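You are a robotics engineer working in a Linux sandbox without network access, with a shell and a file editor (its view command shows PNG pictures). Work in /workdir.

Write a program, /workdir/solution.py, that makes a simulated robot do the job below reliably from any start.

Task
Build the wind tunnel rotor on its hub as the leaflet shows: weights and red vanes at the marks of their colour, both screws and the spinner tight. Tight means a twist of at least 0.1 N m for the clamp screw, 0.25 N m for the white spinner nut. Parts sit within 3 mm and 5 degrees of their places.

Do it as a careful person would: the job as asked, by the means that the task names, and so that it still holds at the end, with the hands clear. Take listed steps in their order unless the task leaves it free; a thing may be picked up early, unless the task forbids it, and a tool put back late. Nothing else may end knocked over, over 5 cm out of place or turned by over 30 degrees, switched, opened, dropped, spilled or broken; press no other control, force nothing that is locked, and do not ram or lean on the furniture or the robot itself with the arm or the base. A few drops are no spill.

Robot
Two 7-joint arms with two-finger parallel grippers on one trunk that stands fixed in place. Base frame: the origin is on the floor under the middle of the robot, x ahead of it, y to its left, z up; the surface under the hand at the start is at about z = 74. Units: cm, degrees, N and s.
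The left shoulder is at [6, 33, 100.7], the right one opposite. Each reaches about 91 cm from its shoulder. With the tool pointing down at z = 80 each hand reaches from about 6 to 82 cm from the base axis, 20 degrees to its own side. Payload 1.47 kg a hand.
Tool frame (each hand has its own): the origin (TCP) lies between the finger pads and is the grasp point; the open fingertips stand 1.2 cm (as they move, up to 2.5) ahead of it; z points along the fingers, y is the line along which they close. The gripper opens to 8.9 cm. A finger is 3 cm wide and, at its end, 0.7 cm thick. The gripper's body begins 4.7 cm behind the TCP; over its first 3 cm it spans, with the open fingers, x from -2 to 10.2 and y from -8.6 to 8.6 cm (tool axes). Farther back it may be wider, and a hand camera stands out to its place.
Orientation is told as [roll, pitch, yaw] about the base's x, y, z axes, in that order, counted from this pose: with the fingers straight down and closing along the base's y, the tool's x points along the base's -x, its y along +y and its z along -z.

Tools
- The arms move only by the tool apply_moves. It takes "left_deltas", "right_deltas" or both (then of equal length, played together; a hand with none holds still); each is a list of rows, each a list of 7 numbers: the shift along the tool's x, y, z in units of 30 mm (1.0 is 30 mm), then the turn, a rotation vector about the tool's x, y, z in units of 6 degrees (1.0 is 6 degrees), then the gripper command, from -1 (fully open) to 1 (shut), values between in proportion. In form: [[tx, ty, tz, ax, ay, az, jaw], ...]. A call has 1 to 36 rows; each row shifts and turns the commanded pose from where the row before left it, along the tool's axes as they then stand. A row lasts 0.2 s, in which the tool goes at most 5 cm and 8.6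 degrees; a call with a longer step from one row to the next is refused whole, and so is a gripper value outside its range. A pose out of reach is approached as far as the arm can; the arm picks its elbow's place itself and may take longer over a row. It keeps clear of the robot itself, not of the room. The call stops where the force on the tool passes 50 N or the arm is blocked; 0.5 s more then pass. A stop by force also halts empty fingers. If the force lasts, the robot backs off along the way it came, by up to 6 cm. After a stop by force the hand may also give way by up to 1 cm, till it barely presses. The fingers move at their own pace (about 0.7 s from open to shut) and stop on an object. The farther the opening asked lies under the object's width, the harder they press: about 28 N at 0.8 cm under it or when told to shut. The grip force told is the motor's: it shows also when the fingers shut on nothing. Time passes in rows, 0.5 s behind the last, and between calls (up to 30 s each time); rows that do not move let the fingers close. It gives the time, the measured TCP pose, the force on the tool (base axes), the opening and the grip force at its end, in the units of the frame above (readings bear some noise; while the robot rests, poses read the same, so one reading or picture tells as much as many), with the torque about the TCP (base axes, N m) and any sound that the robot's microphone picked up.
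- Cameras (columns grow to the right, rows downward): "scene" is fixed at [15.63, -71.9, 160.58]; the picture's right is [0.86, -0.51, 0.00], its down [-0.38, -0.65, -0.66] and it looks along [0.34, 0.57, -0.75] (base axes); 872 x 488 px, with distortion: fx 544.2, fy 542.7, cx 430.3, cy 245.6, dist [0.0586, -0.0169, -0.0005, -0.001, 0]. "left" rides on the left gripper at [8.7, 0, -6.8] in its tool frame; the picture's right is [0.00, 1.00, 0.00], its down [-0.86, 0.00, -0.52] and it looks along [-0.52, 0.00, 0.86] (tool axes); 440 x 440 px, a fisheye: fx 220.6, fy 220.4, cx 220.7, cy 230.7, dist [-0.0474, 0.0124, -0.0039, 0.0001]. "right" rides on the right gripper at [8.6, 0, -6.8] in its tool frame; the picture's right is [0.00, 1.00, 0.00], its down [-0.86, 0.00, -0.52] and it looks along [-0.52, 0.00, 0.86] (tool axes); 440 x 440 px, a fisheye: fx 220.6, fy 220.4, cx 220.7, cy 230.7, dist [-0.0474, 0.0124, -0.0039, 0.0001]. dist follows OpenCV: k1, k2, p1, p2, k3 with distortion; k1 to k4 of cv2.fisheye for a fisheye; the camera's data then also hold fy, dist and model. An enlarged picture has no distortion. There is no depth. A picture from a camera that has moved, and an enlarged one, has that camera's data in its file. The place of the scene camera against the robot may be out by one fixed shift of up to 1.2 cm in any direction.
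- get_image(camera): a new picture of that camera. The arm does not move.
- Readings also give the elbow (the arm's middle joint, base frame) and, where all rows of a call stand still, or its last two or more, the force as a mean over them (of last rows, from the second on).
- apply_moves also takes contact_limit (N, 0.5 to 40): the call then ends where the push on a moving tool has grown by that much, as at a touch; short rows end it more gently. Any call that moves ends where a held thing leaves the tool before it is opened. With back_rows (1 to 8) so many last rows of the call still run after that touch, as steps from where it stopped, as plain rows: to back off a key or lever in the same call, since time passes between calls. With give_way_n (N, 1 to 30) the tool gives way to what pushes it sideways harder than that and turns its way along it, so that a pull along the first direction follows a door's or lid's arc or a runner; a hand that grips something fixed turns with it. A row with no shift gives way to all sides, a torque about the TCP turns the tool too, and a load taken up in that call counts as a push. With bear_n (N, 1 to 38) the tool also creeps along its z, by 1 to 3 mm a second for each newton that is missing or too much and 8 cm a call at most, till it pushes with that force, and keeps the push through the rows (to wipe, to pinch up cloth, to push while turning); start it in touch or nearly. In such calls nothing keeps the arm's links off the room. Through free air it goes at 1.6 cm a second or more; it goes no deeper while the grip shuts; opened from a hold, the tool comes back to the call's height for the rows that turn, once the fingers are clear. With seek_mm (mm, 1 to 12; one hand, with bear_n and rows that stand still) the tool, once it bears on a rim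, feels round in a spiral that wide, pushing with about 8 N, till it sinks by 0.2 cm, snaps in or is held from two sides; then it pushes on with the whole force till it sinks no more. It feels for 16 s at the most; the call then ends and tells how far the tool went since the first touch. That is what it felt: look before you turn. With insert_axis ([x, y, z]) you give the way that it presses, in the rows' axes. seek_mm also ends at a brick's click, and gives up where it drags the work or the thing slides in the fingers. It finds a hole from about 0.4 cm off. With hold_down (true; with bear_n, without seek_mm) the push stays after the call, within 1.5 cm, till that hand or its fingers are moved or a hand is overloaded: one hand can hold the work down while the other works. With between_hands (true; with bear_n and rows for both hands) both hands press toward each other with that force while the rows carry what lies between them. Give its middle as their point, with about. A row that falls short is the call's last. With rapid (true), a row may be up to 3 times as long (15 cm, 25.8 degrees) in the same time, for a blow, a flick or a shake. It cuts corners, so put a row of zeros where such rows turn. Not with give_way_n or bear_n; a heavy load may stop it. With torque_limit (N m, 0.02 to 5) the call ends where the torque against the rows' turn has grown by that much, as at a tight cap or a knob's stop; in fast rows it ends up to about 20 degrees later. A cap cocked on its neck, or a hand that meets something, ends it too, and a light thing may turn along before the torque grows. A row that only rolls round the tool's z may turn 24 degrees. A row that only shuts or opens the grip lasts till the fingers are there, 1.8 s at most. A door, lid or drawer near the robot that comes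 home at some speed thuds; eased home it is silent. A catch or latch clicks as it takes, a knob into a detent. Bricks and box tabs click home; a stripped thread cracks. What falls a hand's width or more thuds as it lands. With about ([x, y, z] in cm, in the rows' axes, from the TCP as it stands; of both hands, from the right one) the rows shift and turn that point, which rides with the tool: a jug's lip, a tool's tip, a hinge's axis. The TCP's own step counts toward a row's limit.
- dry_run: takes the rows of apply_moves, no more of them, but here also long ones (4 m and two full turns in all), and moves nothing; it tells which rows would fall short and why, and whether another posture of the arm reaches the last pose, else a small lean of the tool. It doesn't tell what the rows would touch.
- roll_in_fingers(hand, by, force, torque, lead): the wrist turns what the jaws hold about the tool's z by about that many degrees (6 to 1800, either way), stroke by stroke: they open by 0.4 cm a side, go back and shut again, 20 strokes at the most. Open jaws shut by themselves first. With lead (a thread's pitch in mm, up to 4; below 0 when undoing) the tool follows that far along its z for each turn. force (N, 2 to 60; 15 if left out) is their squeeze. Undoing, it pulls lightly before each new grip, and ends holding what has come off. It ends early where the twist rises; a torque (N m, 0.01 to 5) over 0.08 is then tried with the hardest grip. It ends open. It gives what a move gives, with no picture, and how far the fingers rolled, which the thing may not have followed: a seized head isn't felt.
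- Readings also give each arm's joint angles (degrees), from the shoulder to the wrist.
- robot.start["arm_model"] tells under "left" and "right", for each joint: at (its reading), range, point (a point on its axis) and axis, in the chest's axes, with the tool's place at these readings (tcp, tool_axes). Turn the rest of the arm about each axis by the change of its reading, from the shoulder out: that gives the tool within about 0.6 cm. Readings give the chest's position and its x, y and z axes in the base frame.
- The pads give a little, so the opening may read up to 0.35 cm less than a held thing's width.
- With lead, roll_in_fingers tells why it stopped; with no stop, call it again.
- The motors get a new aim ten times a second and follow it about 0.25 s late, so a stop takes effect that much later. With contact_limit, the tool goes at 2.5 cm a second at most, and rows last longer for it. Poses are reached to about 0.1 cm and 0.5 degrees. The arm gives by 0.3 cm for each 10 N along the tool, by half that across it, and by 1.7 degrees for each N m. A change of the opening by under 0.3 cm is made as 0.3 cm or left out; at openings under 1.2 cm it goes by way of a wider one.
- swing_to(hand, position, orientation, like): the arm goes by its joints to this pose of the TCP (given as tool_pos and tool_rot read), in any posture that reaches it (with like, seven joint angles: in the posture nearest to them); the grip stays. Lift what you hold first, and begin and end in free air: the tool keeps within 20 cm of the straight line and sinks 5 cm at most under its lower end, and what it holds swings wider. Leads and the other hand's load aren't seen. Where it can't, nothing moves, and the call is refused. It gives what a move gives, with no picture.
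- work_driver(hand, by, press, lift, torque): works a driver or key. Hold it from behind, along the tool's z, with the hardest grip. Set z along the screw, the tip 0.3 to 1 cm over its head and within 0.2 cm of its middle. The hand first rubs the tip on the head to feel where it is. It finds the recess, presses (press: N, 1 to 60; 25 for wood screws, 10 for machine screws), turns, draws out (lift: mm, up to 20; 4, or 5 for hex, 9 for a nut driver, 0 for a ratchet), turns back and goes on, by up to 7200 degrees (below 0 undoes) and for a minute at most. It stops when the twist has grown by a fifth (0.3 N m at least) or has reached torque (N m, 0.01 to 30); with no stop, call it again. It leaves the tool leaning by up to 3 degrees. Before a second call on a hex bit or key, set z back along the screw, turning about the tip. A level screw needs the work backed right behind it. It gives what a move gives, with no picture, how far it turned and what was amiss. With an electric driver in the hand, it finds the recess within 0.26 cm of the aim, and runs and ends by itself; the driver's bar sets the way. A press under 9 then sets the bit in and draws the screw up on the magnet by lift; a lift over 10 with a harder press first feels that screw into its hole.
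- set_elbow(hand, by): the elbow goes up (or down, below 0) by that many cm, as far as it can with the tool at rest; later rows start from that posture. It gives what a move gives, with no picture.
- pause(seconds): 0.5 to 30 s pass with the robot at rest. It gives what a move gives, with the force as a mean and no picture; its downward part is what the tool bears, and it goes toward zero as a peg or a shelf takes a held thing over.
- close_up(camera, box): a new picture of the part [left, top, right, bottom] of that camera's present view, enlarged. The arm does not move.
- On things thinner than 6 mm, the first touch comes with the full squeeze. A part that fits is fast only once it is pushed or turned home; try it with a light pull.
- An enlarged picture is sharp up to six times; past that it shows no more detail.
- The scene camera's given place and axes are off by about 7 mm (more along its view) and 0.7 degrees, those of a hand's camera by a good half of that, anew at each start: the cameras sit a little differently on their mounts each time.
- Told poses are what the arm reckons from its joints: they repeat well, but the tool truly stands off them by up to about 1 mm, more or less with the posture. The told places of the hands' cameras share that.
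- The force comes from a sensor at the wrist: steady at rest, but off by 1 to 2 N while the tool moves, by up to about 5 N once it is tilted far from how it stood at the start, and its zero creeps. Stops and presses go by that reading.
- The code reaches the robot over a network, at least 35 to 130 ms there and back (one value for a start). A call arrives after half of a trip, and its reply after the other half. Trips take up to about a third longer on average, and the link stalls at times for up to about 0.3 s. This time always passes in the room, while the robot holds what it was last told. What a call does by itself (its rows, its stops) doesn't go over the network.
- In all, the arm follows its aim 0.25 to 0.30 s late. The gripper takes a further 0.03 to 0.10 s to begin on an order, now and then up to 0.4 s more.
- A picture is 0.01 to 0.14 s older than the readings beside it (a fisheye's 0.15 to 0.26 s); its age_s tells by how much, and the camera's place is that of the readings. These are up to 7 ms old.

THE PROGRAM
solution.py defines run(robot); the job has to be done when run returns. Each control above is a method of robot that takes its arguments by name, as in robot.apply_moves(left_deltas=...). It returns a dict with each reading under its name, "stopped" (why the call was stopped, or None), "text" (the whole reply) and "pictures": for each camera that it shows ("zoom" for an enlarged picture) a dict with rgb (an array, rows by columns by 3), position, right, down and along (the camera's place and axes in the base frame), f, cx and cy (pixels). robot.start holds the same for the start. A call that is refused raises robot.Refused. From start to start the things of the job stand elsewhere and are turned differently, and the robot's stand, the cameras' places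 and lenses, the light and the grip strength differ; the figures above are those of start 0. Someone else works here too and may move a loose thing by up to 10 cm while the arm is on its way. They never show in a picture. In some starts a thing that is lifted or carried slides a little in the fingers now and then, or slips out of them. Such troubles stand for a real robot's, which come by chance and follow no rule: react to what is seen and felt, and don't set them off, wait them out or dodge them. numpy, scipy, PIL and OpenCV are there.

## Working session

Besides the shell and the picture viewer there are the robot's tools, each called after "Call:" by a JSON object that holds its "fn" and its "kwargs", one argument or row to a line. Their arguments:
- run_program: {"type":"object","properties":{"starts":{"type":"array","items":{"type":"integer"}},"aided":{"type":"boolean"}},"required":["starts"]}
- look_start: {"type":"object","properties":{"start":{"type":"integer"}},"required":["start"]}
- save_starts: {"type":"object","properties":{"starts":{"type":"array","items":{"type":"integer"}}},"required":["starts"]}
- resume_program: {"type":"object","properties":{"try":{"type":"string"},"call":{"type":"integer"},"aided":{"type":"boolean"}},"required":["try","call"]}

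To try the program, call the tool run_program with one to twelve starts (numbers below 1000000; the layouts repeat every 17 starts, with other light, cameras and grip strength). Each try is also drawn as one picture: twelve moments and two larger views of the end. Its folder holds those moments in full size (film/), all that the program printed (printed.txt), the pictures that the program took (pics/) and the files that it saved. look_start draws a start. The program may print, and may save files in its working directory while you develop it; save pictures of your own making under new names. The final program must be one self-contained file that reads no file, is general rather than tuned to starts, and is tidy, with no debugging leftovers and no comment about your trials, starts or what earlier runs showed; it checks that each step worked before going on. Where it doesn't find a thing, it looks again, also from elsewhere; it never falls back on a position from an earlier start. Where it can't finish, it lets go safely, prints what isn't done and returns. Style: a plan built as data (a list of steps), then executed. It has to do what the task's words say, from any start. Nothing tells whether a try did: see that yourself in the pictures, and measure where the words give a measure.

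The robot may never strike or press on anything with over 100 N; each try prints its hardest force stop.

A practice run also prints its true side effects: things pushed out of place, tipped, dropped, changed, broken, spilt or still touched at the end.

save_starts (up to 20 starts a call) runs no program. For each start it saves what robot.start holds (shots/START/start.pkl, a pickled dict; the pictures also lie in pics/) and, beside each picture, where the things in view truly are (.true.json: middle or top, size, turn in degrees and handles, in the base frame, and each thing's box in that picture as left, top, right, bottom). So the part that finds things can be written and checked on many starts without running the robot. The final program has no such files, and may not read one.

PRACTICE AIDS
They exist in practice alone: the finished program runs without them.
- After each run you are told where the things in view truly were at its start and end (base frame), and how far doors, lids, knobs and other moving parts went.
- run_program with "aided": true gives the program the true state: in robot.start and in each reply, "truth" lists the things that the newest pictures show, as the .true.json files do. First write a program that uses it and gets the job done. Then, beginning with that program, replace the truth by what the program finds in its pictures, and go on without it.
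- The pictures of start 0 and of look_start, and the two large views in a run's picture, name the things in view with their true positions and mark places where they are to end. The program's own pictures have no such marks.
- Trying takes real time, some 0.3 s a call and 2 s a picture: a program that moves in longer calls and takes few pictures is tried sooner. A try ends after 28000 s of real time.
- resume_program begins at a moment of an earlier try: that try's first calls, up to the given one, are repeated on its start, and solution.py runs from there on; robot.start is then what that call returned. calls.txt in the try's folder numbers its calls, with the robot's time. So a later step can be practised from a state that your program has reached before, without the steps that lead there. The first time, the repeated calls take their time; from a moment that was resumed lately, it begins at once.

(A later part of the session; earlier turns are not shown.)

```bash
cd /workdir; cat src/50_cell*
```

```text
# ----------------------------------------------------------- the workplace

AREA = ((15, -105), (105, 85))      # the corners of all that the arms can see
LOWEST_WAY = BENCH + 9              # the tool crosses the bench no lower than this
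BEYOND_DOUBT = 0.55                 # the quality of a find that ends a search

Way = namedtuple("Way", "spare path")


def slant(azimuth, elevation):
    return ray(azimuth, math.cos(math.radians(elevation))) + math.sin(math.radians(elevation)) * EZ


class Workplace:
    """The two arms, what they know of the bench, and their ways across it."""

    def __init__(self, robot):
        self.arms = [Arm(robot, "left"), Arm(robot, "right")]
        self.things = []
        self.survey = None
        self.hub, self.blue_holes = None, []
        self.rounds = 0

    def other(self, arm):
        return self.arms[arm is self.arms[0]]

    def loose(self, kind):
        return [t for t in self.things if t.kind is kind and not t.fitted]

    def obstacles(self, *but):
        """All that stands on the bench or is fitted, but for the things named."""
        return [t for t in self.things if t not in but and all(t is not arm.load for arm in self.arms)]

    def elbow_room(self, arm, goals, most=1.0):
        """How far the arm's forearm keeps from all things at these poses; below 0 if one is out of reach."""
        postures = []
        for goal in goals:
            postures.append(arm.posture(goal))
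            if postures[-1] is None:
                return -1.0
        return clearance(self.obstacles(), FOREARM.skin, map(arm.chain.forearm, postures), most)

    # Travel.

    def forearm_spare(self, arm, path):
        """By how much the forearm keeps clear on this path; below 0 if it comes too near or falls short."""
        things, postures = self.obstacles() + self.other(arm).bulk, list(arm.chain.track(arm.joints, [arm.aim, *path]))
        poses = [arm.chain.forearm(q) for q in postures]
        short = max(gap(arm.chain.forward(q)[0], where)[0] for q, where in zip(postures[1:], path))
        room = clearance(things, FOREARM.skin, poses) - clearance(things, FOREARM.skin, poses[:1], 0.8)
        return min(room, -short / (1 + short)) + 0.3

    def ways(self, arm, goal):
        """Ways to a pose, the lowest first, each with the room that the hand has to spare on it."""
        points, things = arm.skin, self.obstacles() + self.other(arm).bulk
        at_ends = 0.8 * clearance(things, points, [arm.aim, goal], 2.5) - 0.05
        far, angle = gap(arm.aim, goal)
        step = 1.6 if arm.load else 3.0

        def spare(path, need=min(at_ends, 0.1)):
            return clearance(things, points, path, need, need - 2) - need

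        def drawn_back(where):
            """Back along the fingers, or else away from the hub, till there is nothing overhead."""
            backs = [where @ shift(z=-back) for back in (0, 3, 6, 9, 12)]
            if arm.load:
                away = heading(put(where @ inv(arm.grip.tool), arm.load.kind.middle) - self.hub[:3, 3])
                backs += [moved(where, ray(away + aside, back)) for back in (2, 4, 7, 10) for aside in (0, -45, 45)]
            return next((b for b in backs if spare(through([where, b, moved(b, 11 * EZ)], 1.0)) >= 0), where)

        def raised(where, height):
            where = at_height(where, max(height, where[2, 3]))
            for _ in range(8 if where[2, 3] == height else 0):
                if norm(put(where, (0, 0, -25)) - arm.chain.shoulder) < 60 or arm.chain.solve(where) is not None:
                    break
                where = moved(where, ray(arm.bearing(where[:3, 3]), -2))
            return where

        def has_room(where):
            way = min(norm((where - end)[:2, 3]) + gap(where, end)[1] / 6 for end in (out, back))
            return spare([where], min(2.0, at_ends + 0.2 * way)) >= 0

        def lowered(across):
            """The same crossing, high only where it has to be."""
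            levels = [next((z for z in np.arange(LOWEST_WAY, where[2, 3]) if has_room(at_height(where, z))),
                           where[2, 3]) for where in across]
            levels = ndimage.maximum_filter([out[2, 3], *levels[1:-1], back[2, 3]], 3)
            levels = np.minimum(np.maximum.accumulate(levels), np.maximum.accumulate(levels[::-1])[::-1])
            rows = np.arange(len(levels))
            return [at_height(where, max(levels - 1.4 * abs(rows - row))) for row, where in enumerate(across)]

        direct = arm.glide(arm.aim, goal, step)
        yield Way(spare([arm.aim, *direct], at_ends if far < 9 and angle < 20 else 2.0), direct)
        out, back = drawn_back(arm.aim), drawn_back(goal)
        for height in (LOWEST_WAY, 86, 89, 92, 96, 100, 105, 110, 116, 122):
            across = [raised(out, height), *arm.glide(raised(out, height), raised(back, height), step)]
            room = spare(across, 2.0)
            low = lowered(across) if arm.load and room >= 0 else []
            for middle in ([low] if low and all(map(has_room, low)) else []) + [across]:
                rise, sink = through([arm.aim, out, middle[0]], step), through([middle[-1], back, goal], step)
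                yield Way(min(room, spare(rise + sink)), rise + middle + middle[-1:] + sink)

    def best_way(self, arm, goal):
        """The first way to a pose that is clear, or else the one that comes nearest to it."""
        best = Way(-np.inf, [])
        for spare, path in self.ways(arm, goal):
            if spare > best.spare:
                best = max(best, Way(min(spare, self.forearm_spare(arm, path)), path), key=lambda way: way.spare)
            if best.spare >= 0:
                break
        return best

    def cross(self, arm, way, within):
        trace("no clear way", way.spare) if way.spare < 0 else None
        if way.spare < -1:
            raise Trouble(f"there is no clear way for the {arm.name} arm")
        arm.go(way.path, within)

    def travel(self, arm, goal, within=0.3):
        """Goes to a pose, with the other arm out of the way unless it holds something."""
        if clearance(self.obstacles(), arm.skin, [goal]) < -0.3:
            raise Trouble(f"there is no room where the {arm.name} hand has to go")
        if not self.other(arm).load:
            self.park(self.other(arm))
        way = self.best_way(arm, goal)
        if way.spare < -0.3 or not arm.load and arm.has_strayed():
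            self.park(arm)
            way = self.best_way(arm, goal)
        self.cross(arm, way, within)

    def park(self, arm):
        if gap(arm.aim, arm.home)[0] > 2:
            self.cross(arm, self.best_way(arm, arm.home), 1.0)
            if not arm.load or arm.has_strayed():
                arm.swing(arm.home)

    def unfold(self):
        """Takes both arms up and apart."""
        for arm in self.arms:
            arm.follow(line(arm.aim, moved(arm.aim, max(arm.home[2, 3] - arm.aim[2, 3], 0) * EZ)))
            arm.follow(line(arm.aim, pose(arm.home[:3, 3], arm.aim[:3, :3])))
            arm.swing(arm.home)

    # Looking.

    def vantage(self, arm, target, toward, distance, screens):
        """A clear pose from which the arm's camera sees the target past the screens, or None."""
        other = self.other(arm)
        points, things = arm.skin, self.obstacles() + (other.bulk if other.load else [])
        clear = (where for where in arm.viewpoints(target, toward, distance)[:900]
                 if not any(thing.hides(target[None], put(where, arm.camera[:3, 3])) for thing in screens)
                 and clearance(things, points, [where], 2.5, 2.5) >= 2.5 and self.elbow_room(arm, [where], 3) >= 3)
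        return next((where for where in itertools.islice(clear, 12)
                     if not other.load or self.best_way(arm, where).spare >= 0), None)

    def look(self, arm, target, toward, distance, border, screens=()):
        """Goes and takes a picture; the list is empty if there is no place to take it from."""
        arm.opening = arm.opening if arm.load else FULL_OPENING
        where = self.vantage(arm, np.asarray(target, float), toward, distance, screens)
        if where is None:
            return []
        self.travel(arm, where, 0.5)
        arm.follow([arm.aim])
        return [arm.close_up(target, border)]

    def look_round(self, place, distance, border):
        """Pictures of a place from above and from two sides, by the nearer arm."""
        arm = min(self.arms, key=lambda a: norm(place - a.chain.shoulder) + 100 * bool(a.load))
        views = []
        for aside, elevation in ((-90, 58), (0, 90), (90, 58), (180, 50), (0, 58)):
            toward = slant(arm.bearing(place) + aside, elevation)
            for view in self.look(arm, place, toward, distance, border, self.obstacles()) if len(views) < 3 else ():
                views += [view] if all(norm(view.eye - other.eye) > 0.2 * distance for other in views) else []
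        return views

    def scan(self, xs, ys, distance, border):
        """Pictures from above a grid of places, each taken by the arm on its side."""
        views = {arm: [] for arm in self.arms}
        for column, y in enumerate(ys):
            arm = self.arms[int(y < 0)]
            for x in xs[::1 if column % 2 else -1]:
                views[arm] += self.look(arm, (x, y, BENCH), EZ, distance, border)
        return views

    def calibrate(self, arm, guess):
        """Finds the hub's pose for this arm, and with it how the arm's camera sits."""
        centre, bearing = guess[:3, 3], arm.bearing(guess[:3, 3])
        views = []
        for azimuth, elevation in ((-110, 38), (-60, 68), (0, 45), (60, 68), (110, 38)):
            views += self.look(arm, centre, slant(bearing + azimuth, elevation), 26, 9.5)
        where, _ = fit(views, HUB_MARKS, guess, (2, 2, 0.05, 0, 0, 5), 0.4, 2.0, arm=arm)
        where[2, 3] = guess[2, 3]
        where, share = fit(views, HUB_MARKS, where, (1, 1, 0.05, 0, 0, 2), 0.2, 0,
                           [Thing(HUB, moved(where, -0.3 * EZ))], arm=arm)
        trace("calibrated", arm.name, where[:3, 3], round(heading(where[:3, 0]), 1), round(share, 2), arm.fix[:3, 3], len(views))
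        if share < 0.6:
            raise Trouble("the hub's marks are not clear")
        arm.hub = where
        return views

    def find_hub(self, overviews, others):
        score, guess = max((spot_hub(overview) for overview in overviews), key=lambda found: found[0])
        trace("hub", round(score, 2))
        if score < 0.003:
            raise Lost("the hub is not to be seen")
        self.things = [Thing(HUB, guess), *others]
        for arm in self.arms[::-1]:
            views = self.calibrate(arm, guess)
        blue = [presence(views, "blue", placed(arm.hub, [circle(1.2) + p])) for p in HUB_RINGS]
        self.blue_holes = list(np.argsort(blue)[2:])
        self.hub = self.things[0].where = arm.hub
        self.things[0].fitted = True

    def stand_at(self, place):
        """Looks for the driver's stand under this place."""
        arm = self.arms[int(place[1] < 0)]
        views = [view for side in (-90, 90)
                 for view in self.look(arm, place, slant(arm.bearing(place) + side, 75), 36, 13)]
        if not views:
            return None
        tried = []
        for _, top in Survey(views, place[:2] - 20, place[:2] + 20).matches(DRIVER, shift(z=BENCH) @ IN_STAND, 1):
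            for spin in range(0, 180, 30):
                guess = top @ turn(z=spin) @ inv(IN_STAND)
                tried.append(Thing(STAND_KIND, *fit(views, STAND_KIND.features, guess, (1, 1, 0, 0, 0, 15), 0.8, 1.2)))
        stand = max(tried, key=lambda t: t.quality, default=None)
        note(views, STAND_KIND, stand.where) if stand else None
        trace("stand", place, stand and stand.quality)
        return stand if stand and stand.quality > 0.35 else None

    def find_driver(self, overview):
        """The driver's stand and the driver in it."""
        height = BENCH + 16
        orange = cv2.GaussianBlur(overview.plan("orange", height)[0], (0, 0), 8)
        places = (place for _, place in itertools.islice(overview.peaks(orange, height, 15), 3))
        stand = next(filter(None, map(self.stand_at, places)), None)
        return [stand, Thing(DRIVER, stand.where @ IN_STAND)] if stand else []

    def take_stock(self):
        """Looks over the whole bench, each time from other places, and finds all that is not fitted."""
        self.rounds += 1
        offset = 6.0 * (self.rounds % 3 - 1)
        near, far = (self.scan([x + offset], np.arange(40, -66, -26.0)[::way], 56, 42)
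                     for x, way in ((56, -1), (80, 1)))
        wide = {arm: near[arm] + far[arm] for arm in self.arms}
        known = [t for t in self.things if t.fitted]
        for arm in self.arms if not known else ():
            arm.balance[:] = white_balance(near[arm])
        overview = Survey(sum(wide.values(), []), *AREA).find_bench()
        tools = self.loose(STAND_KIND) + self.loose(DRIVER) if known and self.loose(DRIVER) else []
        if not known:
            tall = self.find_driver(overview) + spot(overview, LEAFLET, 1, [])
            self.find_hub([Survey(views, *AREA) for views in near.values()], tall)
            for arm in self.arms:
                for view in wide[arm]:
                    view.correct(arm.fix)
            overview = Survey(overview.views, *AREA).find_bench()
        known = [t for t in self.things if t.fitted] + (tools or self.find_driver(overview))
        known += spot(overview, LEAFLET, 1, [])
        ys = known[0].middle[1] + offset + np.arange(57, -58, -19.0)
        views = sum(self.scan(np.array([38, 57, 76]) - offset / 2, ys, 42, 20).values(), [])
        self.survey = Survey(views, *AREA, known).find_bench()
        for kind, count in STOCK:
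            missing = count - sum(t.kind is kind for t in known)
            found = spot(self.survey, kind, missing, known) if missing else []
            unseen = [Thing(kind, t.where) for t in self.loose(kind) if is_new(t, known + found)]
            known += (found + unseen)[:missing]
        self.things = known
        trace("stock", " ".join(f"{t.kind.name[:5]}:{t.quality:.2f}" for t in known if not t.fitted))

    def examine(self, kind, place, seats=()):
        """Looks closely at a place, and once more at a find that lies off its middle. Returns the find, if any."""
        for _ in range(2):
            views = self.look_round(place, 15 + 1.7 * kind.radius, kind.radius + 2.5)
            best = identify(views, kind, place, self.obstacles(), seats) if len(views) > 1 else None
            trace("examined", kind.name, place, *((best.middle - place, tilt_of(best.where), best.quality) if best else ()))
            note(views, kind, best.where) if best else None
            if not best or best.quality < 0.15 or norm(best.middle - place) < 2.2:
                break
            place = best.middle
        return Thing(kind, best.where, best.quality, True) if best and best.quality > 0.35 else None

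    def pick_out(self, kind, survey, best=None):
        """Examines the likeliest places in a survey till a find is beyond doubt. Returns the best find, if any."""
        for maybe in spot(survey, kind, 3, self.obstacles()):
            if not best or best.quality < BEYOND_DOUBT:
                best = max(best, self.examine(kind, maybe.middle), key=lambda t: t.quality if t else 0)
        return best

    def reckon_falls(self):
        """Takes what was lost in mid-air to have fallen straight down."""
        for thing in (t for t in self.obstacles() if not t.sure and not t.fitted):
            while clearance(self.obstacles(thing), thing.kind.skin, [thing.where]) > 0.3:
                thing.where = moved(thing.where, -0.3 * EZ)

    def make_sure(self, thing, *seats):
        """Finds a thing again: at its place, in a seat right under it or near by. Forgets it if it is not there."""
        self.things.remove(thing)
        kind, place = thing.kind, thing.middle
        above = [place - put(seat, kind.middle) for seat in seats]
        found = self.examine(kind, place, [s for s, d in zip(seats, above) if norm(d[:2]) < 2 and d[2] > -0.3])
        views = self.look_round(place, 36, 18) if not found or found.quality < BEYOND_DOUBT else []
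        if views:
            found = self.pick_out(kind, Survey(views, place[:2] - 22, place[:2] + 22, self.obstacles()), found)
        self.things += [found] if found else []
        return found
```

```bash
cd /workdir; cat src/55_routes* src/60_handling*
```

```text
# ------------------------------------------------------------------ routes

HOVER = 7.5         # from how far back a hand looks at what it is about to take
RELEASE = 0.6       # how far the fingers open to let go
MIDDLE = (44, 0)    # a spot that both arms reach with ease

# A stance is an arm with its grip on a thing that is at the pose where. A route is a list of
# legs, each a pair of stances of one arm; between two legs the thing is handed over.
Stance = namedtuple("Stance", "cost arm grip where")


class Planner(Workplace):
    """Works out by which arms and grips a thing gets to its place."""

    def __init__(self, robot):
        super().__init__(robot)
        self.failures = Counter()       # how often each (arm, grip) has failed in the present step

    def stance(self, arm, thing, where, grip, limit=np.inf):
        """The best of the like ways to hold a thing at this pose, if one costs less than the limit."""
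        things, best, taking = self.obstacles(thing), None, where is thing.where
        points = hand(round(grip.width + (grip.play if taking else min(grip.play, RELEASE)), 1)).skin
        at_work = thing.kind is DRIVER and gap(where, self.hub)[0] < 8
        likes, headroom = (ROUND, 3.5) if at_work else (thing.kind.alike, HOVER)
        bearing = arm.bearing(put(where, thing.kind.middle))

        def awkwardness(same):
            tool = same @ grip.tool
            return (grip.cost + 1.5 * self.failures[arm, grip] + tilt_of(tool, -EZ) / 40
                    + abs(wrap(heading(tool[:3, 1]) - bearing - 90)) / 250)
        for same in sorted((where @ like for like in likes), key=awkwardness):
            tool, cost = same @ grip.tool, awkwardness(same)
            if cost >= limit or tilt_of(tool, -EZ) > 95 or not arm.chain.may_reach(tool):
                continue
            way_in = [tool @ shift(z=-d) for d in (0.15, 1.5, 3, 5, HOVER)]
            if clearance(things, points, way_in, 0.2, 0.15, BENCH - 0.05) < 0.15:
                continue
            eye, tips = put(tool, arm.camera[:3, 3] - HOVER * EZ), put(tool, [(0, 0, 1.5)])
            cost += 1.5 * any(t.hides(tips, eye)[0] for t in things)
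            cost += 3 * (0.8 - clearance(things, points, [tool @ shift(z=-d) for d in (0, 3)], 0.8, floor=0))
            poses = [tool] + [moved(tool, headroom * up) for up in (-tool[:3, 2], EZ)]
            room = self.elbow_room(arm, poses, 5) if cost < limit else -1
            if room > 0.5:
                q = arm.posture(tool)
                cost += (max(abs(q[6]) - 130, 0) / 30 + max(abs(q[3] - 90) - 60, 0) / 20
                         + (5 - room) * (0.3 if abs(q[5]) > 20 else 1.0))
                if cost < limit:
                    best, limit = Stance(cost, arm, grip, same), cost
        return best

    def stances(self, thing, where, grips):
        """All the ways to hold a thing at this pose, the best first."""
        found = (self.stance(arm, thing, where, grip) for arm in self.arms for grip in grips)
        return sorted(filter(None, found), key=lambda s: s.cost)

    def is_handy(self, thing, *more):
        """Whether there is an easy way to take this thing up, even with more things about."""
        self.things += more
        fitted = [t for t in self.obstacles(thing) if t.fitted or t in more]
        handy = clearance(fitted, thing.kind.skin, [moved(thing.where, d * EZ) for d in range(3, 12)]) > 0.5 and any(
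            self.stance(arm, thing, thing.where, grip, 3.5)
            for grip in sum(GRIPS[thing.kind], []) if grip.cost <= 1 for arm in self.arms)
        self.things = [t for t in self.things if t not in more]
        return handy

    def neighbours(self, thing, within):
        """The loose parts within this distance of a thing, the nearest first."""
        near = {t: clearance([t], thing.kind.skin, [thing.where], within, floor=0)
                for t in self.obstacles(thing) if SPARE_GRIPS.get(t.kind) and not t.fitted}
        return [t for t in sorted(near, key=near.get) if near[t] < within]

    def route(self, thing, seat):
        """The best way to get a thing from where it lies to its seat, or None."""
        fitting, others = GRIPS[thing.kind]
        best, limit = None, np.inf
        for grip, arm in itertools.product(sorted(fitting, key=lambda g: g.cost), self.arms):
            start = self.stance(arm, thing, thing.where, grip, limit - grip.cost)
            end = start and self.stance(arm, thing, seat, grip, limit - start.cost)
            if end:
                best, limit = [(start, end)], start.cost + end.cost
        return best or self.relay(thing, self.stances(thing, thing.where, others), seat, fitting)

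    def relay(self, thing, starts, seat, grips):
        """A route from one of these stances on which the thing changes hands once or twice, or None."""
        pairs = itertools.product(starts, self.stances(thing, seat, grips) if starts else [])
        for start, end in sorted(pairs, key=lambda p: p[0].cost + p[1].cost + 5 * (p[0].arm is p[1].arm)):
            helper = self.other(start.arm)
            if end.arm is helper:
                meeting = self.meeting(thing, start.arm, start.grip, end.grip)
                if meeting:
                    return [(start, meeting[0]), (meeting[1], end)]
                continue
            for grip in sorted(GRIPS[thing.kind][1], key=lambda g: g.cost + 1.5 * self.failures[helper, g]):
                back = pairings(thing.kind, start.grip, grip) and self.meeting(thing, helper, grip, end.grip)
                forth = back and self.meeting(thing, start.arm, start.grip, grip)
                if forth:
                    return [(start, forth[0]), (forth[1], back[0]), (back[1], end)]
        return None

    def meeting(self, thing, giver, held, wanted):
        """The stances of both arms in which one can take a thing from the other, or None."""
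        taker, things = self.other(giver), self.obstacles(thing)

        def is_clear(stance):
            tools = [stance.where @ stance.grip.tool @ shift(z=-d) for d in (0, HOVER)]
            points = hand(round(stance.grip.width + stance.grip.play, 1)).skin
            return clearance(things, points, tools, 2.5, 2.5) >= 2.5 and self.elbow_room(stance.arm, tools, 3) >= 3
        for like in pairings(thing.kind, held, wanted):
            a, b = held.tool[:3, 2], (like @ wanted.tool)[:3, 2]
            up, left = -unit(a + b), unit(b - a) * giver.side
            level = pose(r=np.array([np.cross(left, up), left, up])) @ pose(-put(held.tool, (0, 0, 2)))
            for height, place, lean, yaw in itertools.product(
                    (9, 14, 22), self.free_places(thing, MIDDLE, 4.0, 3), (0, 20), (0, -25, 25)):
                where = pose(place + height * EZ) @ turn(z=yaw) @ turn(y=-lean) @ level
                both = Stance(0, giver, held, where), Stance(0, taker, wanted, where @ like)
                if clearance(things, thing.kind.skin, [where], 2.5) >= 2.5 and all(map(is_clear, both)):
                    return both
        return None

    def free_places(self, thing, near, room, most, apart=8.0):
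        """Places on the bare bench with so much room round them, those near this point first."""
        survey = self.survey
        bare = cv2.morphologyEx(survey.bare, cv2.MORPH_CLOSE, np.ones((45, 45))) & survey.bench
        for other in self.obstacles(thing):
            cv2.fillConvexPoly(bare, cv2.convexHull(survey.cells(other.corners)), 0)
        rows, columns = np.nonzero(cv2.distanceTransform(bare, cv2.DIST_L2, 5)[::4, ::4] * survey.CELL > room)
        spots, places = np.c_[survey.low + 4 * survey.CELL * np.c_[columns, rows], np.full(len(rows), BENCH)], []
        while len(spots) and len(places) < most:
            places.append(spots[np.linalg.norm(spots[:, :2] - near, axis=1).argmin()])
            spots = spots[np.linalg.norm(spots - places[-1], axis=1) > apart]
        return places

    def resting_poses(self, thing, near):
        """For one free place after the other, clear of where the blades will be: how a thing could rest there."""
        kind, hub = thing.kind, self.hub[:3, 3]
        rest = max(kind.rests, key=lambda r: r[2, :3] @ thing.where[2, :3])
        if kind.round and tilt_of(thing.where) > 45:
            rest = kind.rests[-1]
        turned = [turn(z=yaw) @ rest for yaw in range(0, 360, 360 if tilt_of(rest) < 1 else 45)]
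        return [[moved(r, (place - put(r, kind.middle)) * (1, 1, 0)) for r in turned]
                for place in self.free_places(thing, near, kind.radius + 2.5, 30, 6.0)
                if norm((place - hub)[:2]) > SWEEP + kind.radius + 2]

    def lay_downs(self, thing, arm, grip, near):
        """The stances in which an arm with this grip can set a thing down."""
        for poses in self.resting_poses(thing, near):
            found = (self.stance(arm, thing, where, grip) for where in poses)
            yield from sorted(filter(None, found), key=lambda s: s.cost)[:2]

    def plain_way_down(self, arm):
        """Where a load that sits askew ends up if the fingers, pointing down, take it to the bench at a free place."""
        for place in self.free_places(arm.load, (50, 20 * arm.side), arm.load.kind.radius + 3, 20):
            tool = upright(place, arm.bearing(place) + 180)
            tools = [moved(tool, (d - clearance([], arm.skin, [tool])) * EZ) for d in (0, 4, HOVER)]
            if clearance(self.obstacles(), arm.skin, tools, floor=0) >= 1 and self.elbow_room(arm, tools) >= 1:
                return tools[0] @ inv(arm.grip.tool)
        raise Trouble(f"there is no free place for the {arm.load.kind.name}")

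    def routes_aside(self, thing):
        """Routes to free places on the bench: by one hand, or else by both."""
        for start in self.stances(thing, thing.where, sum(GRIPS[thing.kind], SPARE_GRIPS[thing.kind]))[:4]:
            for end in itertools.islice(self.lay_downs(thing, start.arm, start.grip, MIDDLE), 24):
                yield [(start, end)]
        yield from filter(None, (self.route(thing, poses[0]) for poses in self.resting_poses(thing, MIDDLE)[:4]))

    def detour(self, thing, seat=None):
        """A route to a handy place on the bench, one with a route to the seat if that is given, or None."""
        for route in self.routes_aside(thing):
            was, thing.where = thing.where, route[-1][1].where
            onward = self.is_handy(thing, Thing(ROTOR, self.hub)) and (seat is None or self.route(thing, seat))
            thing.where = was
            if onward:
                return route
        return None


@functools.lru_cache(maxsize=None)
def pairings(kind, held, wanted):
    """The like turns of a thing at which a second hand has room beside the one that holds it."""
    taking = hand(round(wanted.width + wanted.play, 1)).skin
    giving = [Thing(hand(round(held.width + extra, 1)), held.tool) for extra in (0, RELEASE)]
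    likes = [like for like in (ROUND[::6] if kind.round else kind.alike) if clearance(
        giving, taking, [like @ wanted.tool @ shift(z=-d) for d in (0, 3, HOVER)], floor=-np.inf) > 0.1]
    return sorted(likes, key=lambda like: round(abs((like @ wanted.tool)[:3, 1] @ held.tool[:3, 1]), 1))


# ---------------------------------------------------------------- handling

# depth: from how far above its seat a part may meet something. entered: within what height of
# its seat it is surely in its last guide.
Fitting = namedtuple("Fitting", "depth entered")
FITTINGS = {BLUE_WEIGHT: Fitting(1.6, 1.25), BRASS_WEIGHT: Fitting(1.6, 1.25), DOWEL: Fitting(1.6, 1.5),
            RED_VANE: Fitting(1.8, 1.4), BLACK_VANE: Fitting(1.8, 1.4), CLAMP: Fitting(6.5, 1.0),
            CLAMP_SCREW: Fitting(0.5, 0.25), YELLOW: Fitting(4.4, 2.4), GREEN: Fitting(2.6, 0.7),
            NUT: Fitting(0.4, 0.2), DRIVER: Fitting(6.5, 5.0)}
PECKS = [ray(first + 60 * k, radius) for first, radius in ((0, 0.16), (30, 0.3)) for k in range(6)]


class Handler(Planner):
    """Takes things up, carries them and puts them in or down."""

    def sight(self, arm, thing, within=0.7):
        """Where the arm's camera shows a thing to lie, or None if it is not at its place."""
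        view = arm.close_up(thing.corners, 1.5)
        where, share = fit([view], thing.kind.features, thing.where, (0.5, 0.5, 0, 0, 0, 4), 0.25, 0.7,
                           self.obstacles(thing))
        far, angle = gap(where, thing.where)
        trace("sight", thing.kind.name, (where - thing.where)[:2, 3], angle, share)
        note([view], thing.kind, where)
        return where if share > 0.35 and far < within and angle < 8 else None

    def reach_for(self, arm, thing, grip):
        """From where it hovers, brings the open fingers round a thing; for a very low one, onto the bench."""
        goal = thing.where @ grip.tool
        if self.forearm_spare(arm, line(arm.aim, goal)) < -0.4:
            raise Trouble(f"the {arm.name} forearm has no room on the way to the {thing.kind.name}")
        beyond = 0.4 if put(goal, (0, 0, tip_of(grip.width)))[2] < BENCH + 0.12 else 0.0
        short = arm.feel(goal @ shift(z=beyond), step=0.5, via=goal @ shift(z=1.5 - HOVER)) - beyond
        trace("reach", short, (inv(goal) @ arm.pose)[:3, 3])
        if short > 0.35:
            thing.sure = False
            raise Trouble(f"the fingers met something on their way to the {thing.kind.name}")

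    def close_on(self, arm, thing, grip):
        before = arm.pose
        arm.open(0)
        trace("width", arm.width, grip.width)
        under, over = (0.6 * grip.width, grip.play - 0.3) if grip.loose else (0.45, 0.35)
        if not max(0.15, grip.width - under) < arm.width < grip.width + over:
            thing.sure = False
            raise Trouble(f"the fingers closed to {arm.width:.1f} cm, which is not the {thing.kind.name}'s width")
        off = (inv(thing.where @ grip.tool) @ before)[:3, 3]
        arm.load, arm.grip = thing, replace(grip, tool=grip.tool @ shift(off[0], 0, off[2]))

    def take(self, thing, stance):
        """Grips a thing and lifts it clear."""
        _, arm, grip, thing.where = stance
        arm.opening = grip.width + grip.play
        for _ in range(2):
            self.travel(arm, thing.where @ grip.tool @ shift(z=-HOVER))
            where = self.sight(arm, thing)
            if where is None:
                thing.sure = False
                raise Lost(f"the {thing.kind.name} is not where it was")
            thing.where = where
            self.reach_for(arm, thing, grip)
            where = self.sight(arm, thing)
            if where is not None and gap(where, thing.where)[0] < 0.35:
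                break
        self.close_on(arm, thing, grip)
        self.lift(arm)

    def lift(self, arm):
        """Draws the load straight up till it is free of whatever it stands in, as far as there is headroom."""
        thing, things = arm.load, self.obstacles()
        heights = np.arange(1.0, 10.0)
        free = [clearance(things, thing.kind.skin, [moved(thing.where, d * EZ)]) >= 0.5 for d in heights]
        rise = next((d for d, here, above in zip(heights, free, free[1:]) if here and above), 8) + 0.5
        roofs = [Thing(Kind("roof", [piece]), np.eye(4)) for other in things for piece in other.pieces
                 if piece[:, 2].min() > thing.corners[:, 2].max()]
        for over, points in ((things, hand(round(arm.width, 1)).skin), (roofs, arm.skin)):
            least = clearance(over, points, [arm.aim], 0.2, floor=0) - 0.1
            rise = next((d - 0.4 for d in np.arange(0.5, rise, 0.5)
                         if clearance(over, points, [moved(arm.aim, d * EZ)], floor=0) < least), rise)
        if arm.feel(moved(arm.aim, rise * EZ), 25, 0.5) > 0.7:
            self.let_go(arm)
            raise Trouble(f"the {thing.kind.name} does not come free")

    def let_go(self, arm):
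        """Opens the fingers a little and draws the hand back."""
        if arm.load and arm.load is not self.other(arm).load:
            arm.load.sure = False
        arm.load = None
        if arm.width > arm.opening + 0.12:
            arm.open(arm.width + RELEASE)
        arm.follow(line(arm.aim, arm.aim @ shift(z=-HOVER), 1.5))
        arm.aim = arm.pose

    def hand_over(self, giving, taking):
        giver, taker = giving.arm, taking.arm
        thing, features = giver.load, giver.load.kind.features
        self.travel(giver, giving.where @ giver.grip.tool)
        taker.opening = taking.grip.width + taking.grip.play
        where = taking.where
        for _ in range(3):
            hover = where @ taking.grip.tool @ shift(z=-HOVER)
            self.travel(taker, hover)
            views = [arm.close_up(put(where, thing.kind.corners), 1.2) for arm in (taker, giver)]
            fingers = [Thing(Kind("fingers", finger_pieces(giver.width)), giver.pose)]
            where, share = in_fingers(views[1], views[0], thing.kind, where, fingers, askew=2)
            where, _ = fit(views[:1], features, where, (0.1, 0.1, 0, 0, 0, 0), 0.15, 0, fingers, taker.pose[:3, :3])
            trace("handover", (inv(taking.where) @ where)[:3, 3], rotv(inv(taking.where) @ where), share)
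            note(views, thing.kind, where)
            if share < 0.3:
                raise Trouble(f"the {thing.kind.name} is not to be made out in the {giver.name} hand")
            if gap(hover, where @ taking.grip.tool @ shift(z=-HOVER))[0] < 1.5:
                break
        giver.grip, thing.where = replace(giver.grip, tool=inv(where) @ giver.pose), where
        self.reach_for(taker, thing, taking.grip)
        self.close_on(taker, thing, taking.grip)
        self.let_go(giver)

    def carry(self, thing, route):
        """Takes a thing up unless it is held, and hands it on as the route says. Returns the last stance."""
        self.failures.update((start.arm, start.grip) for start, _ in route)
        trace("route", thing.kind.name, thing.middle, [(s.arm.name, s.grip.width, round(s.cost + e.cost, 1)) for s, e in route])
        if route[0][0].arm.load is not thing:
            self.take(thing, route[0][0])
        for (_, giving), (taking, _) in zip(route, route[1:]):
            self.hand_over(giving, taking)
        return route[-1][1]

    def view_of_load(self, arm):
        """The other hand's view of the load. The arm turns the load toward that hand till it can take one."""
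        helper, thing, radius = self.other(arm), arm.load, arm.load.kind.radius

        def flank(tool):
            """The side of the fingers that faces the helper, away from the hand's own camera."""
            return math.copysign(1, tool[1, 1] * helper.side) * tool[:3, 1] - 0.6 * tool[:3, 0]
        for share in (0.2, 0.6, 1.0, None):
            target = np.r_[thing.middle[:2], min(thing.middle[2], put(arm.aim, (0, 0, tip_of(arm.width)))[2] - 1.4)]
            for view in self.look(helper, target, slant(heading(flank(arm.aim)), 25), max(22, 14 + 1.5 * radius),
                                  radius + 2, self.obstacles() + arm.bulk[:1]):
                self.park(helper)
                return view
            if share is None:
                raise Trouble(f"the {helper.name} camera gets no view of the {thing.kind.name}")
            nearer = pose(target + share * np.r_[MIDDLE - target[:2], 0])
            turned = max((nearer @ turn(z=angle) @ pose(-target) @ arm.aim for angle in range(-90, 91, 15)),
                         key=lambda tool: (arm.posture(tool) is not None, flank(tool)[1] * helper.side))
            raised = [moved(turned, rise * EZ) for rise in range(0, 26, 2)]
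            self.travel(arm, max(raised, key=lambda where: clearance(self.obstacles(), arm.skin, [where], 3)))

    def check_load(self, arm, thorough=False):
        """Sees how the load sits in the fingers. If it has shifted, the other hand's camera looks too."""
        thing, features, things = arm.load, arm.load.kind.features, self.obstacles()
        view = arm.close_up(thing.corners, 1.2)
        guess, spin = view.tool @ inv(arm.grip.tool), 2 if thing.kind is CLAMP else 0
        where, share = fit([view], features, guess, (0.08, 0.05, 0.1, 0, 0, spin), 0.2, 0.5, things, view.tool[:3, :3])
        trace("load", (inv(view.tool) @ where - inv(arm.grip.tool))[:3, 3], gap(where, guess)[1], share)
        if thorough or share < 0.45 or gap(where, guess)[0] > 0.18:
            other, view = self.view_of_load(arm), arm.close_up(thing.corners, 1.5)
            guess, things = view.tool @ inv(arm.grip.tool), things + arm.bulk[:1]
            where, share = in_fingers(view, other, thing.kind, guess, things)
            where, _ = fit([view], features, where, (0.1, 0.05, 0, 0, 0, 0), 0.15, 0, things, view.tool[:3, :3])
            trace("load2", (inv(view.tool) @ where - inv(arm.grip.tool))[:3, 3], gap(where, guess)[1], share, 1)
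            note([other], thing.kind, where)
            if share < 0.3:
                raise Trouble(f"the {thing.kind.name} is not to be made out in the {arm.name} hand")
        note([view], thing.kind, where)
        arm.grip = replace(arm.grip, tool=inv(where) @ view.tool)

    def hover(self, arm, where, thorough=False):
        """Brings the load to a pose, allowing for how it sits in the fingers."""
        self.travel(arm, where @ arm.grip.tool)
        self.check_load(arm, thorough)
        if gap(arm.aim, where @ arm.grip.tool)[0] > 0.6:
            self.travel(arm, where @ arm.grip.tool)

    def lower(self, arm, goal):
        """Lowers the load from where it hovers. Tells whether it went in."""
        entered = FITTINGS[arm.load.kind].entered
        left = arm.sink(goal[2, 3], gently=arm.load.kind is CLAMP_SCREW)
        trace("insert", arm.load.kind.name, left, arm.read("force"), (arm.pose - goal)[:2, 3])
        if 0.25 < left < entered:
            left = arm.push(goal[2, 3] + 0.1, 20) - goal[2, 3]
            trace("pushed", left)
        return left < max(0.25, entered - 0.5)

    def grope(self, arm, goal):
        """Brings the load to one place after the other where its hole may be."""
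        yield
        if arm.load.kind in (DOWEL, CLAMP_SCREW):
            above = (FITTINGS[arm.load.kind].depth + 0.4) * EZ
            for offset in PECKS:
                arm.move(moved(goal, above + offset), 0.5, 0.08)
                yield
        else:
            for _ in range(2):
                arm.seek(0.35)
                yield

    def insert(self, arm, seat):
        """Puts the load into its seat, and keeps hold of it."""
        kind, depth = arm.load.kind, FITTINGS[arm.load.kind].depth
        for attempt in range(3):
            self.hover(arm, moved(seat, (depth + 2) * EZ), attempt > 0)
            goal = seat @ arm.grip.tool
            arm.move(moved(goal, (depth + 0.4) * EZ), within=0.06)
            if any(self.lower(arm, goal) for _ in self.grope(arm, goal)):
                return
            self.lift(arm)
        raise Trouble(f"the {kind.name} does not go into its place")

    def set_down(self, arm, where):
        goal = where @ arm.grip.tool
        self.travel(arm, moved(goal, 4 * EZ))
        if arm.feel(moved(goal, -1.5 * EZ)) > 3.2:
            self.survey.rule_out(arm.load.middle, arm.load.kind.radius + 3)
            raise Trouble(f"the place for the {arm.load.kind.name} is not free")
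        self.let_go(arm)

    def put_aside(self, thing, seat=None):
        """Moves a thing to a handy place on the bench. Tells whether there was a way to do so."""
        thing = thing if thing.sure else self.make_sure(thing)
        route = thing and self.detour(thing, seat)
        if route:
            end = self.carry(thing, route)
            self.set_down(end.arm, end.where)
        return bool(route)

    def put_away(self, arm):
        """Frees a hand: the driver goes back into its stand, anything else onto the bench."""
        thing = arm.load
        self.lift(arm)
        for stand in self.loose(STAND_KIND) if thing.kind is DRIVER else ():
            seat, start = stand.where @ IN_STAND, Stance(0, arm, arm.grip, thing.where)
            end = self.stance(arm, thing, seat, arm.grip)
            route = [(start, end)] if end else self.relay(thing, [start], seat, sum(GRIPS[DRIVER], []))
            if route:
                arm = self.carry(thing, route).arm
                self.insert(arm, seat)
                self.let_go(arm)
                thing.where, thing.sure = seat, True
                return
        end = next(self.lay_downs(thing, arm, arm.grip, thing.middle[:2]), None)
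        self.set_down(arm, end.where if end else self.plain_way_down(arm))

    def free_hands(self):
        """Gets both hands empty and clear of everything."""
        self.reckon_falls()
        for arm in sorted(self.arms, key=lambda a: bool(a.load)):
            if arm.load:
                self.put_away(arm)
            elif clearance(self.obstacles() + self.other(arm).bulk, arm.skin, [arm.aim], 1.5) < 1.5:
                self.let_go(arm)

    def give_up_load(self, arm):
        """The last resort: sets the load down by feel, right where it is."""
        if arm.load:
            arm.sink(BENCH)
            self.let_go(arm)
```

```bash
cd /workdir; cat src/70_job*; ps aux | grep python | head
```

```text
# ----------------------------------------------------------------- the job

SCREW_SET, BIT_HOME = 1.22, 1.83        # above the hub: a loose screw's foot, the bit's tip in a tight one
SPINNER_SET, SPINNER_HOME = 7.5, 6.6    # the spinner's foot on the end of its thread, and when it is tight
SCREW_TWIST, SPINNER_TWIST = 0.3, 0.4   # N m
# How the fingertips are put on top of a part to feel its height and to press it home.
TOUCHES = {kind: from_above(top, opening, 0, (0,) if kind.round else SQUARE, (0, -20, 20)) for kind, top, opening in (
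    (BLUE_WEIGHT, 2.8, 0), (BRASS_WEIGHT, 2.8, 0), (DOWEL, 4.4, 0), (RED_VANE, 1.38, 0), (BLACK_VANE, 1.38, 0),
    (CLAMP, 2.1, 2.4), (YELLOW, 1.8, 3.0), (GREEN, 1.3, 3.0), (NUT, 5.6, 0))}


def is_home(height):
    """Whether a part is in its seat, by how far above its due height its top is felt."""
    return -0.5 < height < 0.2


def is_in(thing, seat):
    """Whether a part is so far in its seat that it needs pressing at the most."""
    off, play = (thing.where - seat)[:3, 3], {DOWEL: 1.3, CLAMP_SCREW: 0.7}.get(thing.kind, 0.25)
    return norm(off[:2]) < 0.25 and abs(off[2]) < play and tilt_of(thing.where) < 5


class Job(Handler):
    """The steps of the build."""

    def part_at(self, kind, seat):
        return next((t for t in self.things if t.fitted and t.kind is kind and gap(t.where, seat)[0] < 1.5), None)

    def as_reckoned(self, arm, where):
        """A pose at the hub, as this arm has to be told it."""
        return arm.hub @ inv(self.hub) @ where

    def next_part(self, kind, seat):
        """The loose thing of this kind that is nearest to the seat. Looks for one if none is known."""
        for searching in (False, True):
            if searching:
                self.take_stock()
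            for thing in sorted(self.loose(kind), key=lambda t: (t.shut_in, norm(t.middle - seat[:3, 3]))):
                thing = thing if thing.sure else self.make_sure(thing, seat)
                if thing:
                    return thing
        thing = self.pick_out(kind, self.survey)
        if not thing:
            raise Lost(f"no {kind.name} is to be seen")
        self.things.append(thing)
        return thing

    def clear_the_way(self, vane, seat):
        """Moves aside the parts that this vane's blade would shut in."""
        blade = Thing(vane.kind, seat)
        for thing in self.neighbours(blade, 15):
            if thing is not vane and not self.is_handy(thing, blade) \
                    and (thing in self.neighbours(blade, 8) or self.is_handy(thing)):
                self.put_aside(thing)

    def bring(self, kind, seat):
        """Gets a thing of this kind into a hand that can fit it. Returns the stance to fit it in."""
        for _ in range(4):
            thing = self.next_part(kind, seat)
            if kind in VANES:
                self.clear_the_way(thing, seat)
            route = self.route(thing, seat)
            if route:
                return self.carry(thing, route)
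            if kind is DRIVER or not (self.put_aside(thing, seat)
                                      or any(map(self.put_aside, self.neighbours(thing, 8)))):
                thing.shut_in, thing.sure = True, False
        raise Trouble(f"there is no way to bring the {kind.name} to its place")

    def height_of(self, arm, thing, seat, press):
        """Feels how far a part stands above its seat, after pressing it down if that is asked."""
        stance = next(filter(None, (self.stance(a, thing, seat, grip) for grip in sorted(
            TOUCHES[thing.kind], key=lambda g: g.cost) for a in (arm, self.other(arm)))), None)
        if not stance:
            raise Trouble(f"the top of the {thing.kind.name} is out of reach")
        arm, goal = stance.arm, self.as_reckoned(stance.arm, stance.where) @ stance.grip.tool
        arm.opening = stance.grip.width
        self.travel(arm, moved(goal, 2.5 * EZ), 0.15)
        height = arm.sink(goal[2, 3])
        trace("height", thing.kind.name, height)
        for _ in range(2 if press else 0):
            if height > (0.04 if thing.kind is DOWEL else 0.12):
                arm.push(goal[2, 3] - 0.12, 42)
                height = arm.sink(goal[2, 3])
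                trace("pressed", height)
        self.let_go(arm)
        return height

    def fit_part(self, kind, seat):
        thing, arm = self.next_part(kind, seat), self.arms[1]
        if not is_in(thing, seat):
            _, arm, _, where = self.bring(kind, seat)
            thing = arm.load
            self.insert(arm, self.as_reckoned(arm, where))
            self.let_go(arm)
        thing.where = seat.copy()
        if kind is CLAMP_SCREW:
            if not thing.sure and self.sight(arm, thing, within=0.3) is None:
                raise Lost("the screw is not to be made out in its hole")
        else:
            height = self.height_of(arm, thing, seat, True)
            if not is_home(height):
                thing.where, thing.sure = moved(seat, height * EZ), height > 0
                raise Trouble(f"the top of the {kind.name} is {height:.1f} cm off its height")
        thing.fitted = True

    def aim_driver(self, arm, screw, head):
        """Sets the bit over a screw's head. A touch on the disc beside it tells how far the bit stands out."""
        across = (head @ arm.grip.tool)[:3, 1] * (1, 1, 0)
        outward = math.copysign(1, across @ (head - arm.hub)[:3, 3]) * unit(across)
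        beside = moved(head, 1.6 * outward + (POST_HEIGHT + DISC_THICKNESS + arm.hub[2, 3] - head[2, 3]) * EZ)
        self.hover(arm, moved(beside, 3.5 * EZ))
        arm.move(moved(beside, 2 * EZ) @ arm.grip.tool)
        longer = arm.feel(moved(beside, -1.5 * EZ) @ arm.grip.tool, 3, 0.3) - 1.5
        trace("bit", longer)
        if longer < -1.3:
            raise Trouble("the bit does not reach the disc")
        arm.grip = replace(arm.grip, tool=shift(z=longer) @ arm.grip.tool)
        arm.move(moved(head, 1.6 * outward + 0.7 * EZ) @ arm.grip.tool, 1.0)
        view = arm.close_up([head[:3, 3], arm.load.where[:3, 3]], 2.0)
        tip, _ = fit([view], [([BIT_TIP], "any")], view.tool @ inv(arm.grip.tool), (0.2, 0.2, 0, 0, 0, 0), 0.25, 0.4)
        where, share = fit([view], [(SCREW[1:], "any")], moved(head, -(SHANK + HEAD) * EZ), (0.1, 0.1, 0, 0, 0, 0), 0.2)
        trace("aim", (tip - view.tool @ inv(arm.grip.tool))[:2, 3], (where - head)[:2, 3], share)
        note([view], DRIVER, tip)
        note([view], CLAMP_SCREW, where)
        if share < 0.25:
            screw.fitted = screw.sure = False
            raise Lost("the screw is not in its hole")
        arm.grip = replace(arm.grip, tool=inv(tip) @ view.tool)
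        arm.move(pose(put(where, (0, 0, SHANK + HEAD + 0.7)), head[:3, :3]) @ arm.grip.tool, 1.0, 0.06)

    def tighten_screw(self, kind, seat):
        screw, head = self.part_at(kind, seat), seat @ shift(z=SHANK + HEAD)
        stance = next((self.stance(arm, arm.load, head, arm.grip) for arm in self.arms if arm.load), None)
        if not stance:
            self.free_hands()
            stance = self.bring(DRIVER, head)
        arm = stance.arm
        self.aim_driver(arm, screw, self.as_reckoned(arm, stance.where))
        for _ in range(3):
            report = arm.call("work_driver", by=3600, press=10, lift=4, torque=SCREW_TWIST)
            height = arm.load.where[2, 3] - arm.hub[2, 3] - BIT_HOME
            trace("driven", height)
            screw.tight = "twist" in report and abs(height) < 0.3
            if screw.tight or arm.reading["stopped"]:
                break
        self.lift(arm)
        if not screw.tight:
            screw.fitted, screw.sure = height > -0.4, False
            raise Trouble(f"the screw is not tight; the bit ended {height:.1f} cm above its depth")

    def start_spinner(self, kind, seat):
        """Gives the spinner its first half turn under a light push, and tries it with a light pull."""
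        _, arm, grip, where = self.bring(kind, seat)
        where = min((where @ like for like in ROUND), key=lambda start: sum(
            arm.posture(start @ grip.tool @ turn(z=angle)) is None for angle in range(0, 181, 30)))
        self.insert(arm, self.as_reckoned(arm, where))
        arm.follow([arm.aim] * 3 + line(arm.aim, arm.aim @ turn(z=170)), bear_n=4)
        arm.aim = arm.pose
        if arm.feel(moved(arm.aim, 0.8 * EZ), 6, 0.2) < 0.5:
            raise Trouble("the spinner has not caught its thread")
        spinner = arm.load
        self.let_go(arm)
        spinner.where, spinner.fitted = seat.copy(), True

    def roll(self, arm, spinner):
        """Turns the spinner down its thread. Tells whether it has come tight."""
        report = arm.call("roll_in_fingers", by=1800, lead=1.5, torque=SPINNER_TWIST)
        arm.opening = arm.width
        if arm.width < 5:
            spinner.fitted = spinner.sure = False
            raise Lost("the spinner is not on its thread")
        return "torque asked for" in report

    def tighten_spinner(self, kind, seat):
        spinner = self.part_at(kind, seat)
        stances = self.stances(spinner, spinner.where, GRIPS[kind][0])
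        if not stances:
            raise Trouble("the spinner is out of reach")
        _, arm, grip, where = stances[0]
        goal = self.as_reckoned(arm, moved(where, -0.2 * EZ)) @ grip.tool
        arm.opening = grip.width + grip.play
        self.travel(arm, goal @ shift(z=-HOVER), 0.1)
        tight = arm.feel(goal, step=0.5) < 0.35 and any(self.roll(arm, spinner) for _ in range(6))
        self.let_go(arm)
        height = self.height_of(arm, spinner, moved(seat, (SPINNER_HOME - SPINNER_SET) * EZ), False)
        spinner.tight = tight and is_home(height)
        if not spinner.tight:
            raise Trouble(f"the spinner is not tight; its top is {height:.1f} cm off its height")

    def is_fitted(self, kind, seat):
        return bool(self.part_at(kind, seat))

    def is_tight(self, kind, seat):
        return self.is_fitted(kind, seat) and self.part_at(kind, seat).tight

    def put_back(self, kind, seat):
        self.free_hands()

    def is_back(self, kind, seat):
        return not any(arm.load for arm in self.arms)


Step = namedtuple("Step", "name action check kind seat")


def make_plan(hub, blue_holes):
    """The steps in the leaflet's order, with their seats in the base frame."""
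    def fitting(kind, seats):
        return [Step(f"fit {kind.name} {i + 1}", Job.fit_part, Job.is_fitted, kind, hub @ seat)
                for i, seat in enumerate(seats)]
    holes = [pose(ring - 1.6 * EZ) for ring in HUB_RINGS]
    screws = [pose(post + SCREW_SET * EZ) for post in POSTS]
    return [
        *fitting(BLUE_WEIGHT, [holes[k] for k in range(4) if k in blue_holes]),
        *fitting(BRASS_WEIGHT, [holes[k] for k in range(4) if k not in blue_holes]),
        *fitting(DOWEL, [pose(hole - 1.6 * EZ) for hole in PIN_HOLES]),
        *fitting(RED_VANE, SOCKETS[::4]),
        *fitting(BLACK_VANE, SOCKETS[1:4] + SOCKETS[5:]),
        *fitting(CLAMP, [turn(z=67.5) @ shift(z=POST_HEIGHT)]),
        *fitting(CLAMP_SCREW, screws),
        *(Step(f"tighten screw {i + 1}", Job.tighten_screw, Job.is_tight, CLAMP_SCREW, hub @ seat)
          for i, seat in enumerate(screws)),
        Step("put the driver back", Job.put_back, Job.is_back, DRIVER, None),
        *fitting(YELLOW, [shift(z=3.5)]),
        *fitting(GREEN, [shift(z=5.3)]),
        Step("start the spinner on its thread", Job.start_spinner, Job.is_fitted, NUT, hub @ shift(z=SPINNER_SET)),
        Step("tighten the spinner", Job.tighten_spinner, Job.is_tight, NUT, hub @ shift(z=SPINNER_SET)),
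    ]


def attempt(robot, name, action, *arguments):
    """Runs an action and tells whether it went through."""
    try:
        action(*arguments)
    except (Trouble, robot.Refused) as trouble:
        print(f"{name}: {trouble}")
        trace("TROUBLE", name, trouble)
        return False
    return True


def execute(robot, job, plan):
    """Works at the first step that is not done till all are done, or till one has failed too often."""
    tries = Counter()
    while True:
        step = next((s for s in plan if not s.check(job, s.kind, s.seat)), None)
        if not step or tries[step.name] >= 10:
            return
        tries[step.name] += 1
        if tries[step.name] % 4 == 0:
            attempt(robot, "look over the bench again", job.take_stock)
        trace("STEP", step.name)
        if attempt(robot, step.name, step.action, job, step.kind, step.seat):
            job.failures.clear()
        elif not any(attempt(robot, "free the hands", job.free_hands) for _ in range(4)):
            return


def run(robot):
    job = Job(robot)
    job.unfold()
    if not any(attempt(robot, "look over the bench", job.take_stock) for _ in range(3)):
        print("Not done: the whole build, as the hub was not found.")
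        return
    plan = make_plan(job.hub, job.blue_holes)
    execute(robot, job, plan)
    for arm in job.arms:
        attempt(robot, "let go", job.give_up_load, arm)
        attempt(robot, "clear the hands", job.park, arm)
    left = [step.name for step in plan if not step.check(job, step.kind, step.seat)]
    print("Not done: " + ", ".join(left) if left else "The rotor is built.")
agent    32496  0.0  0.0   4320  2652 ?        S    11:59   0:00 grep python
```

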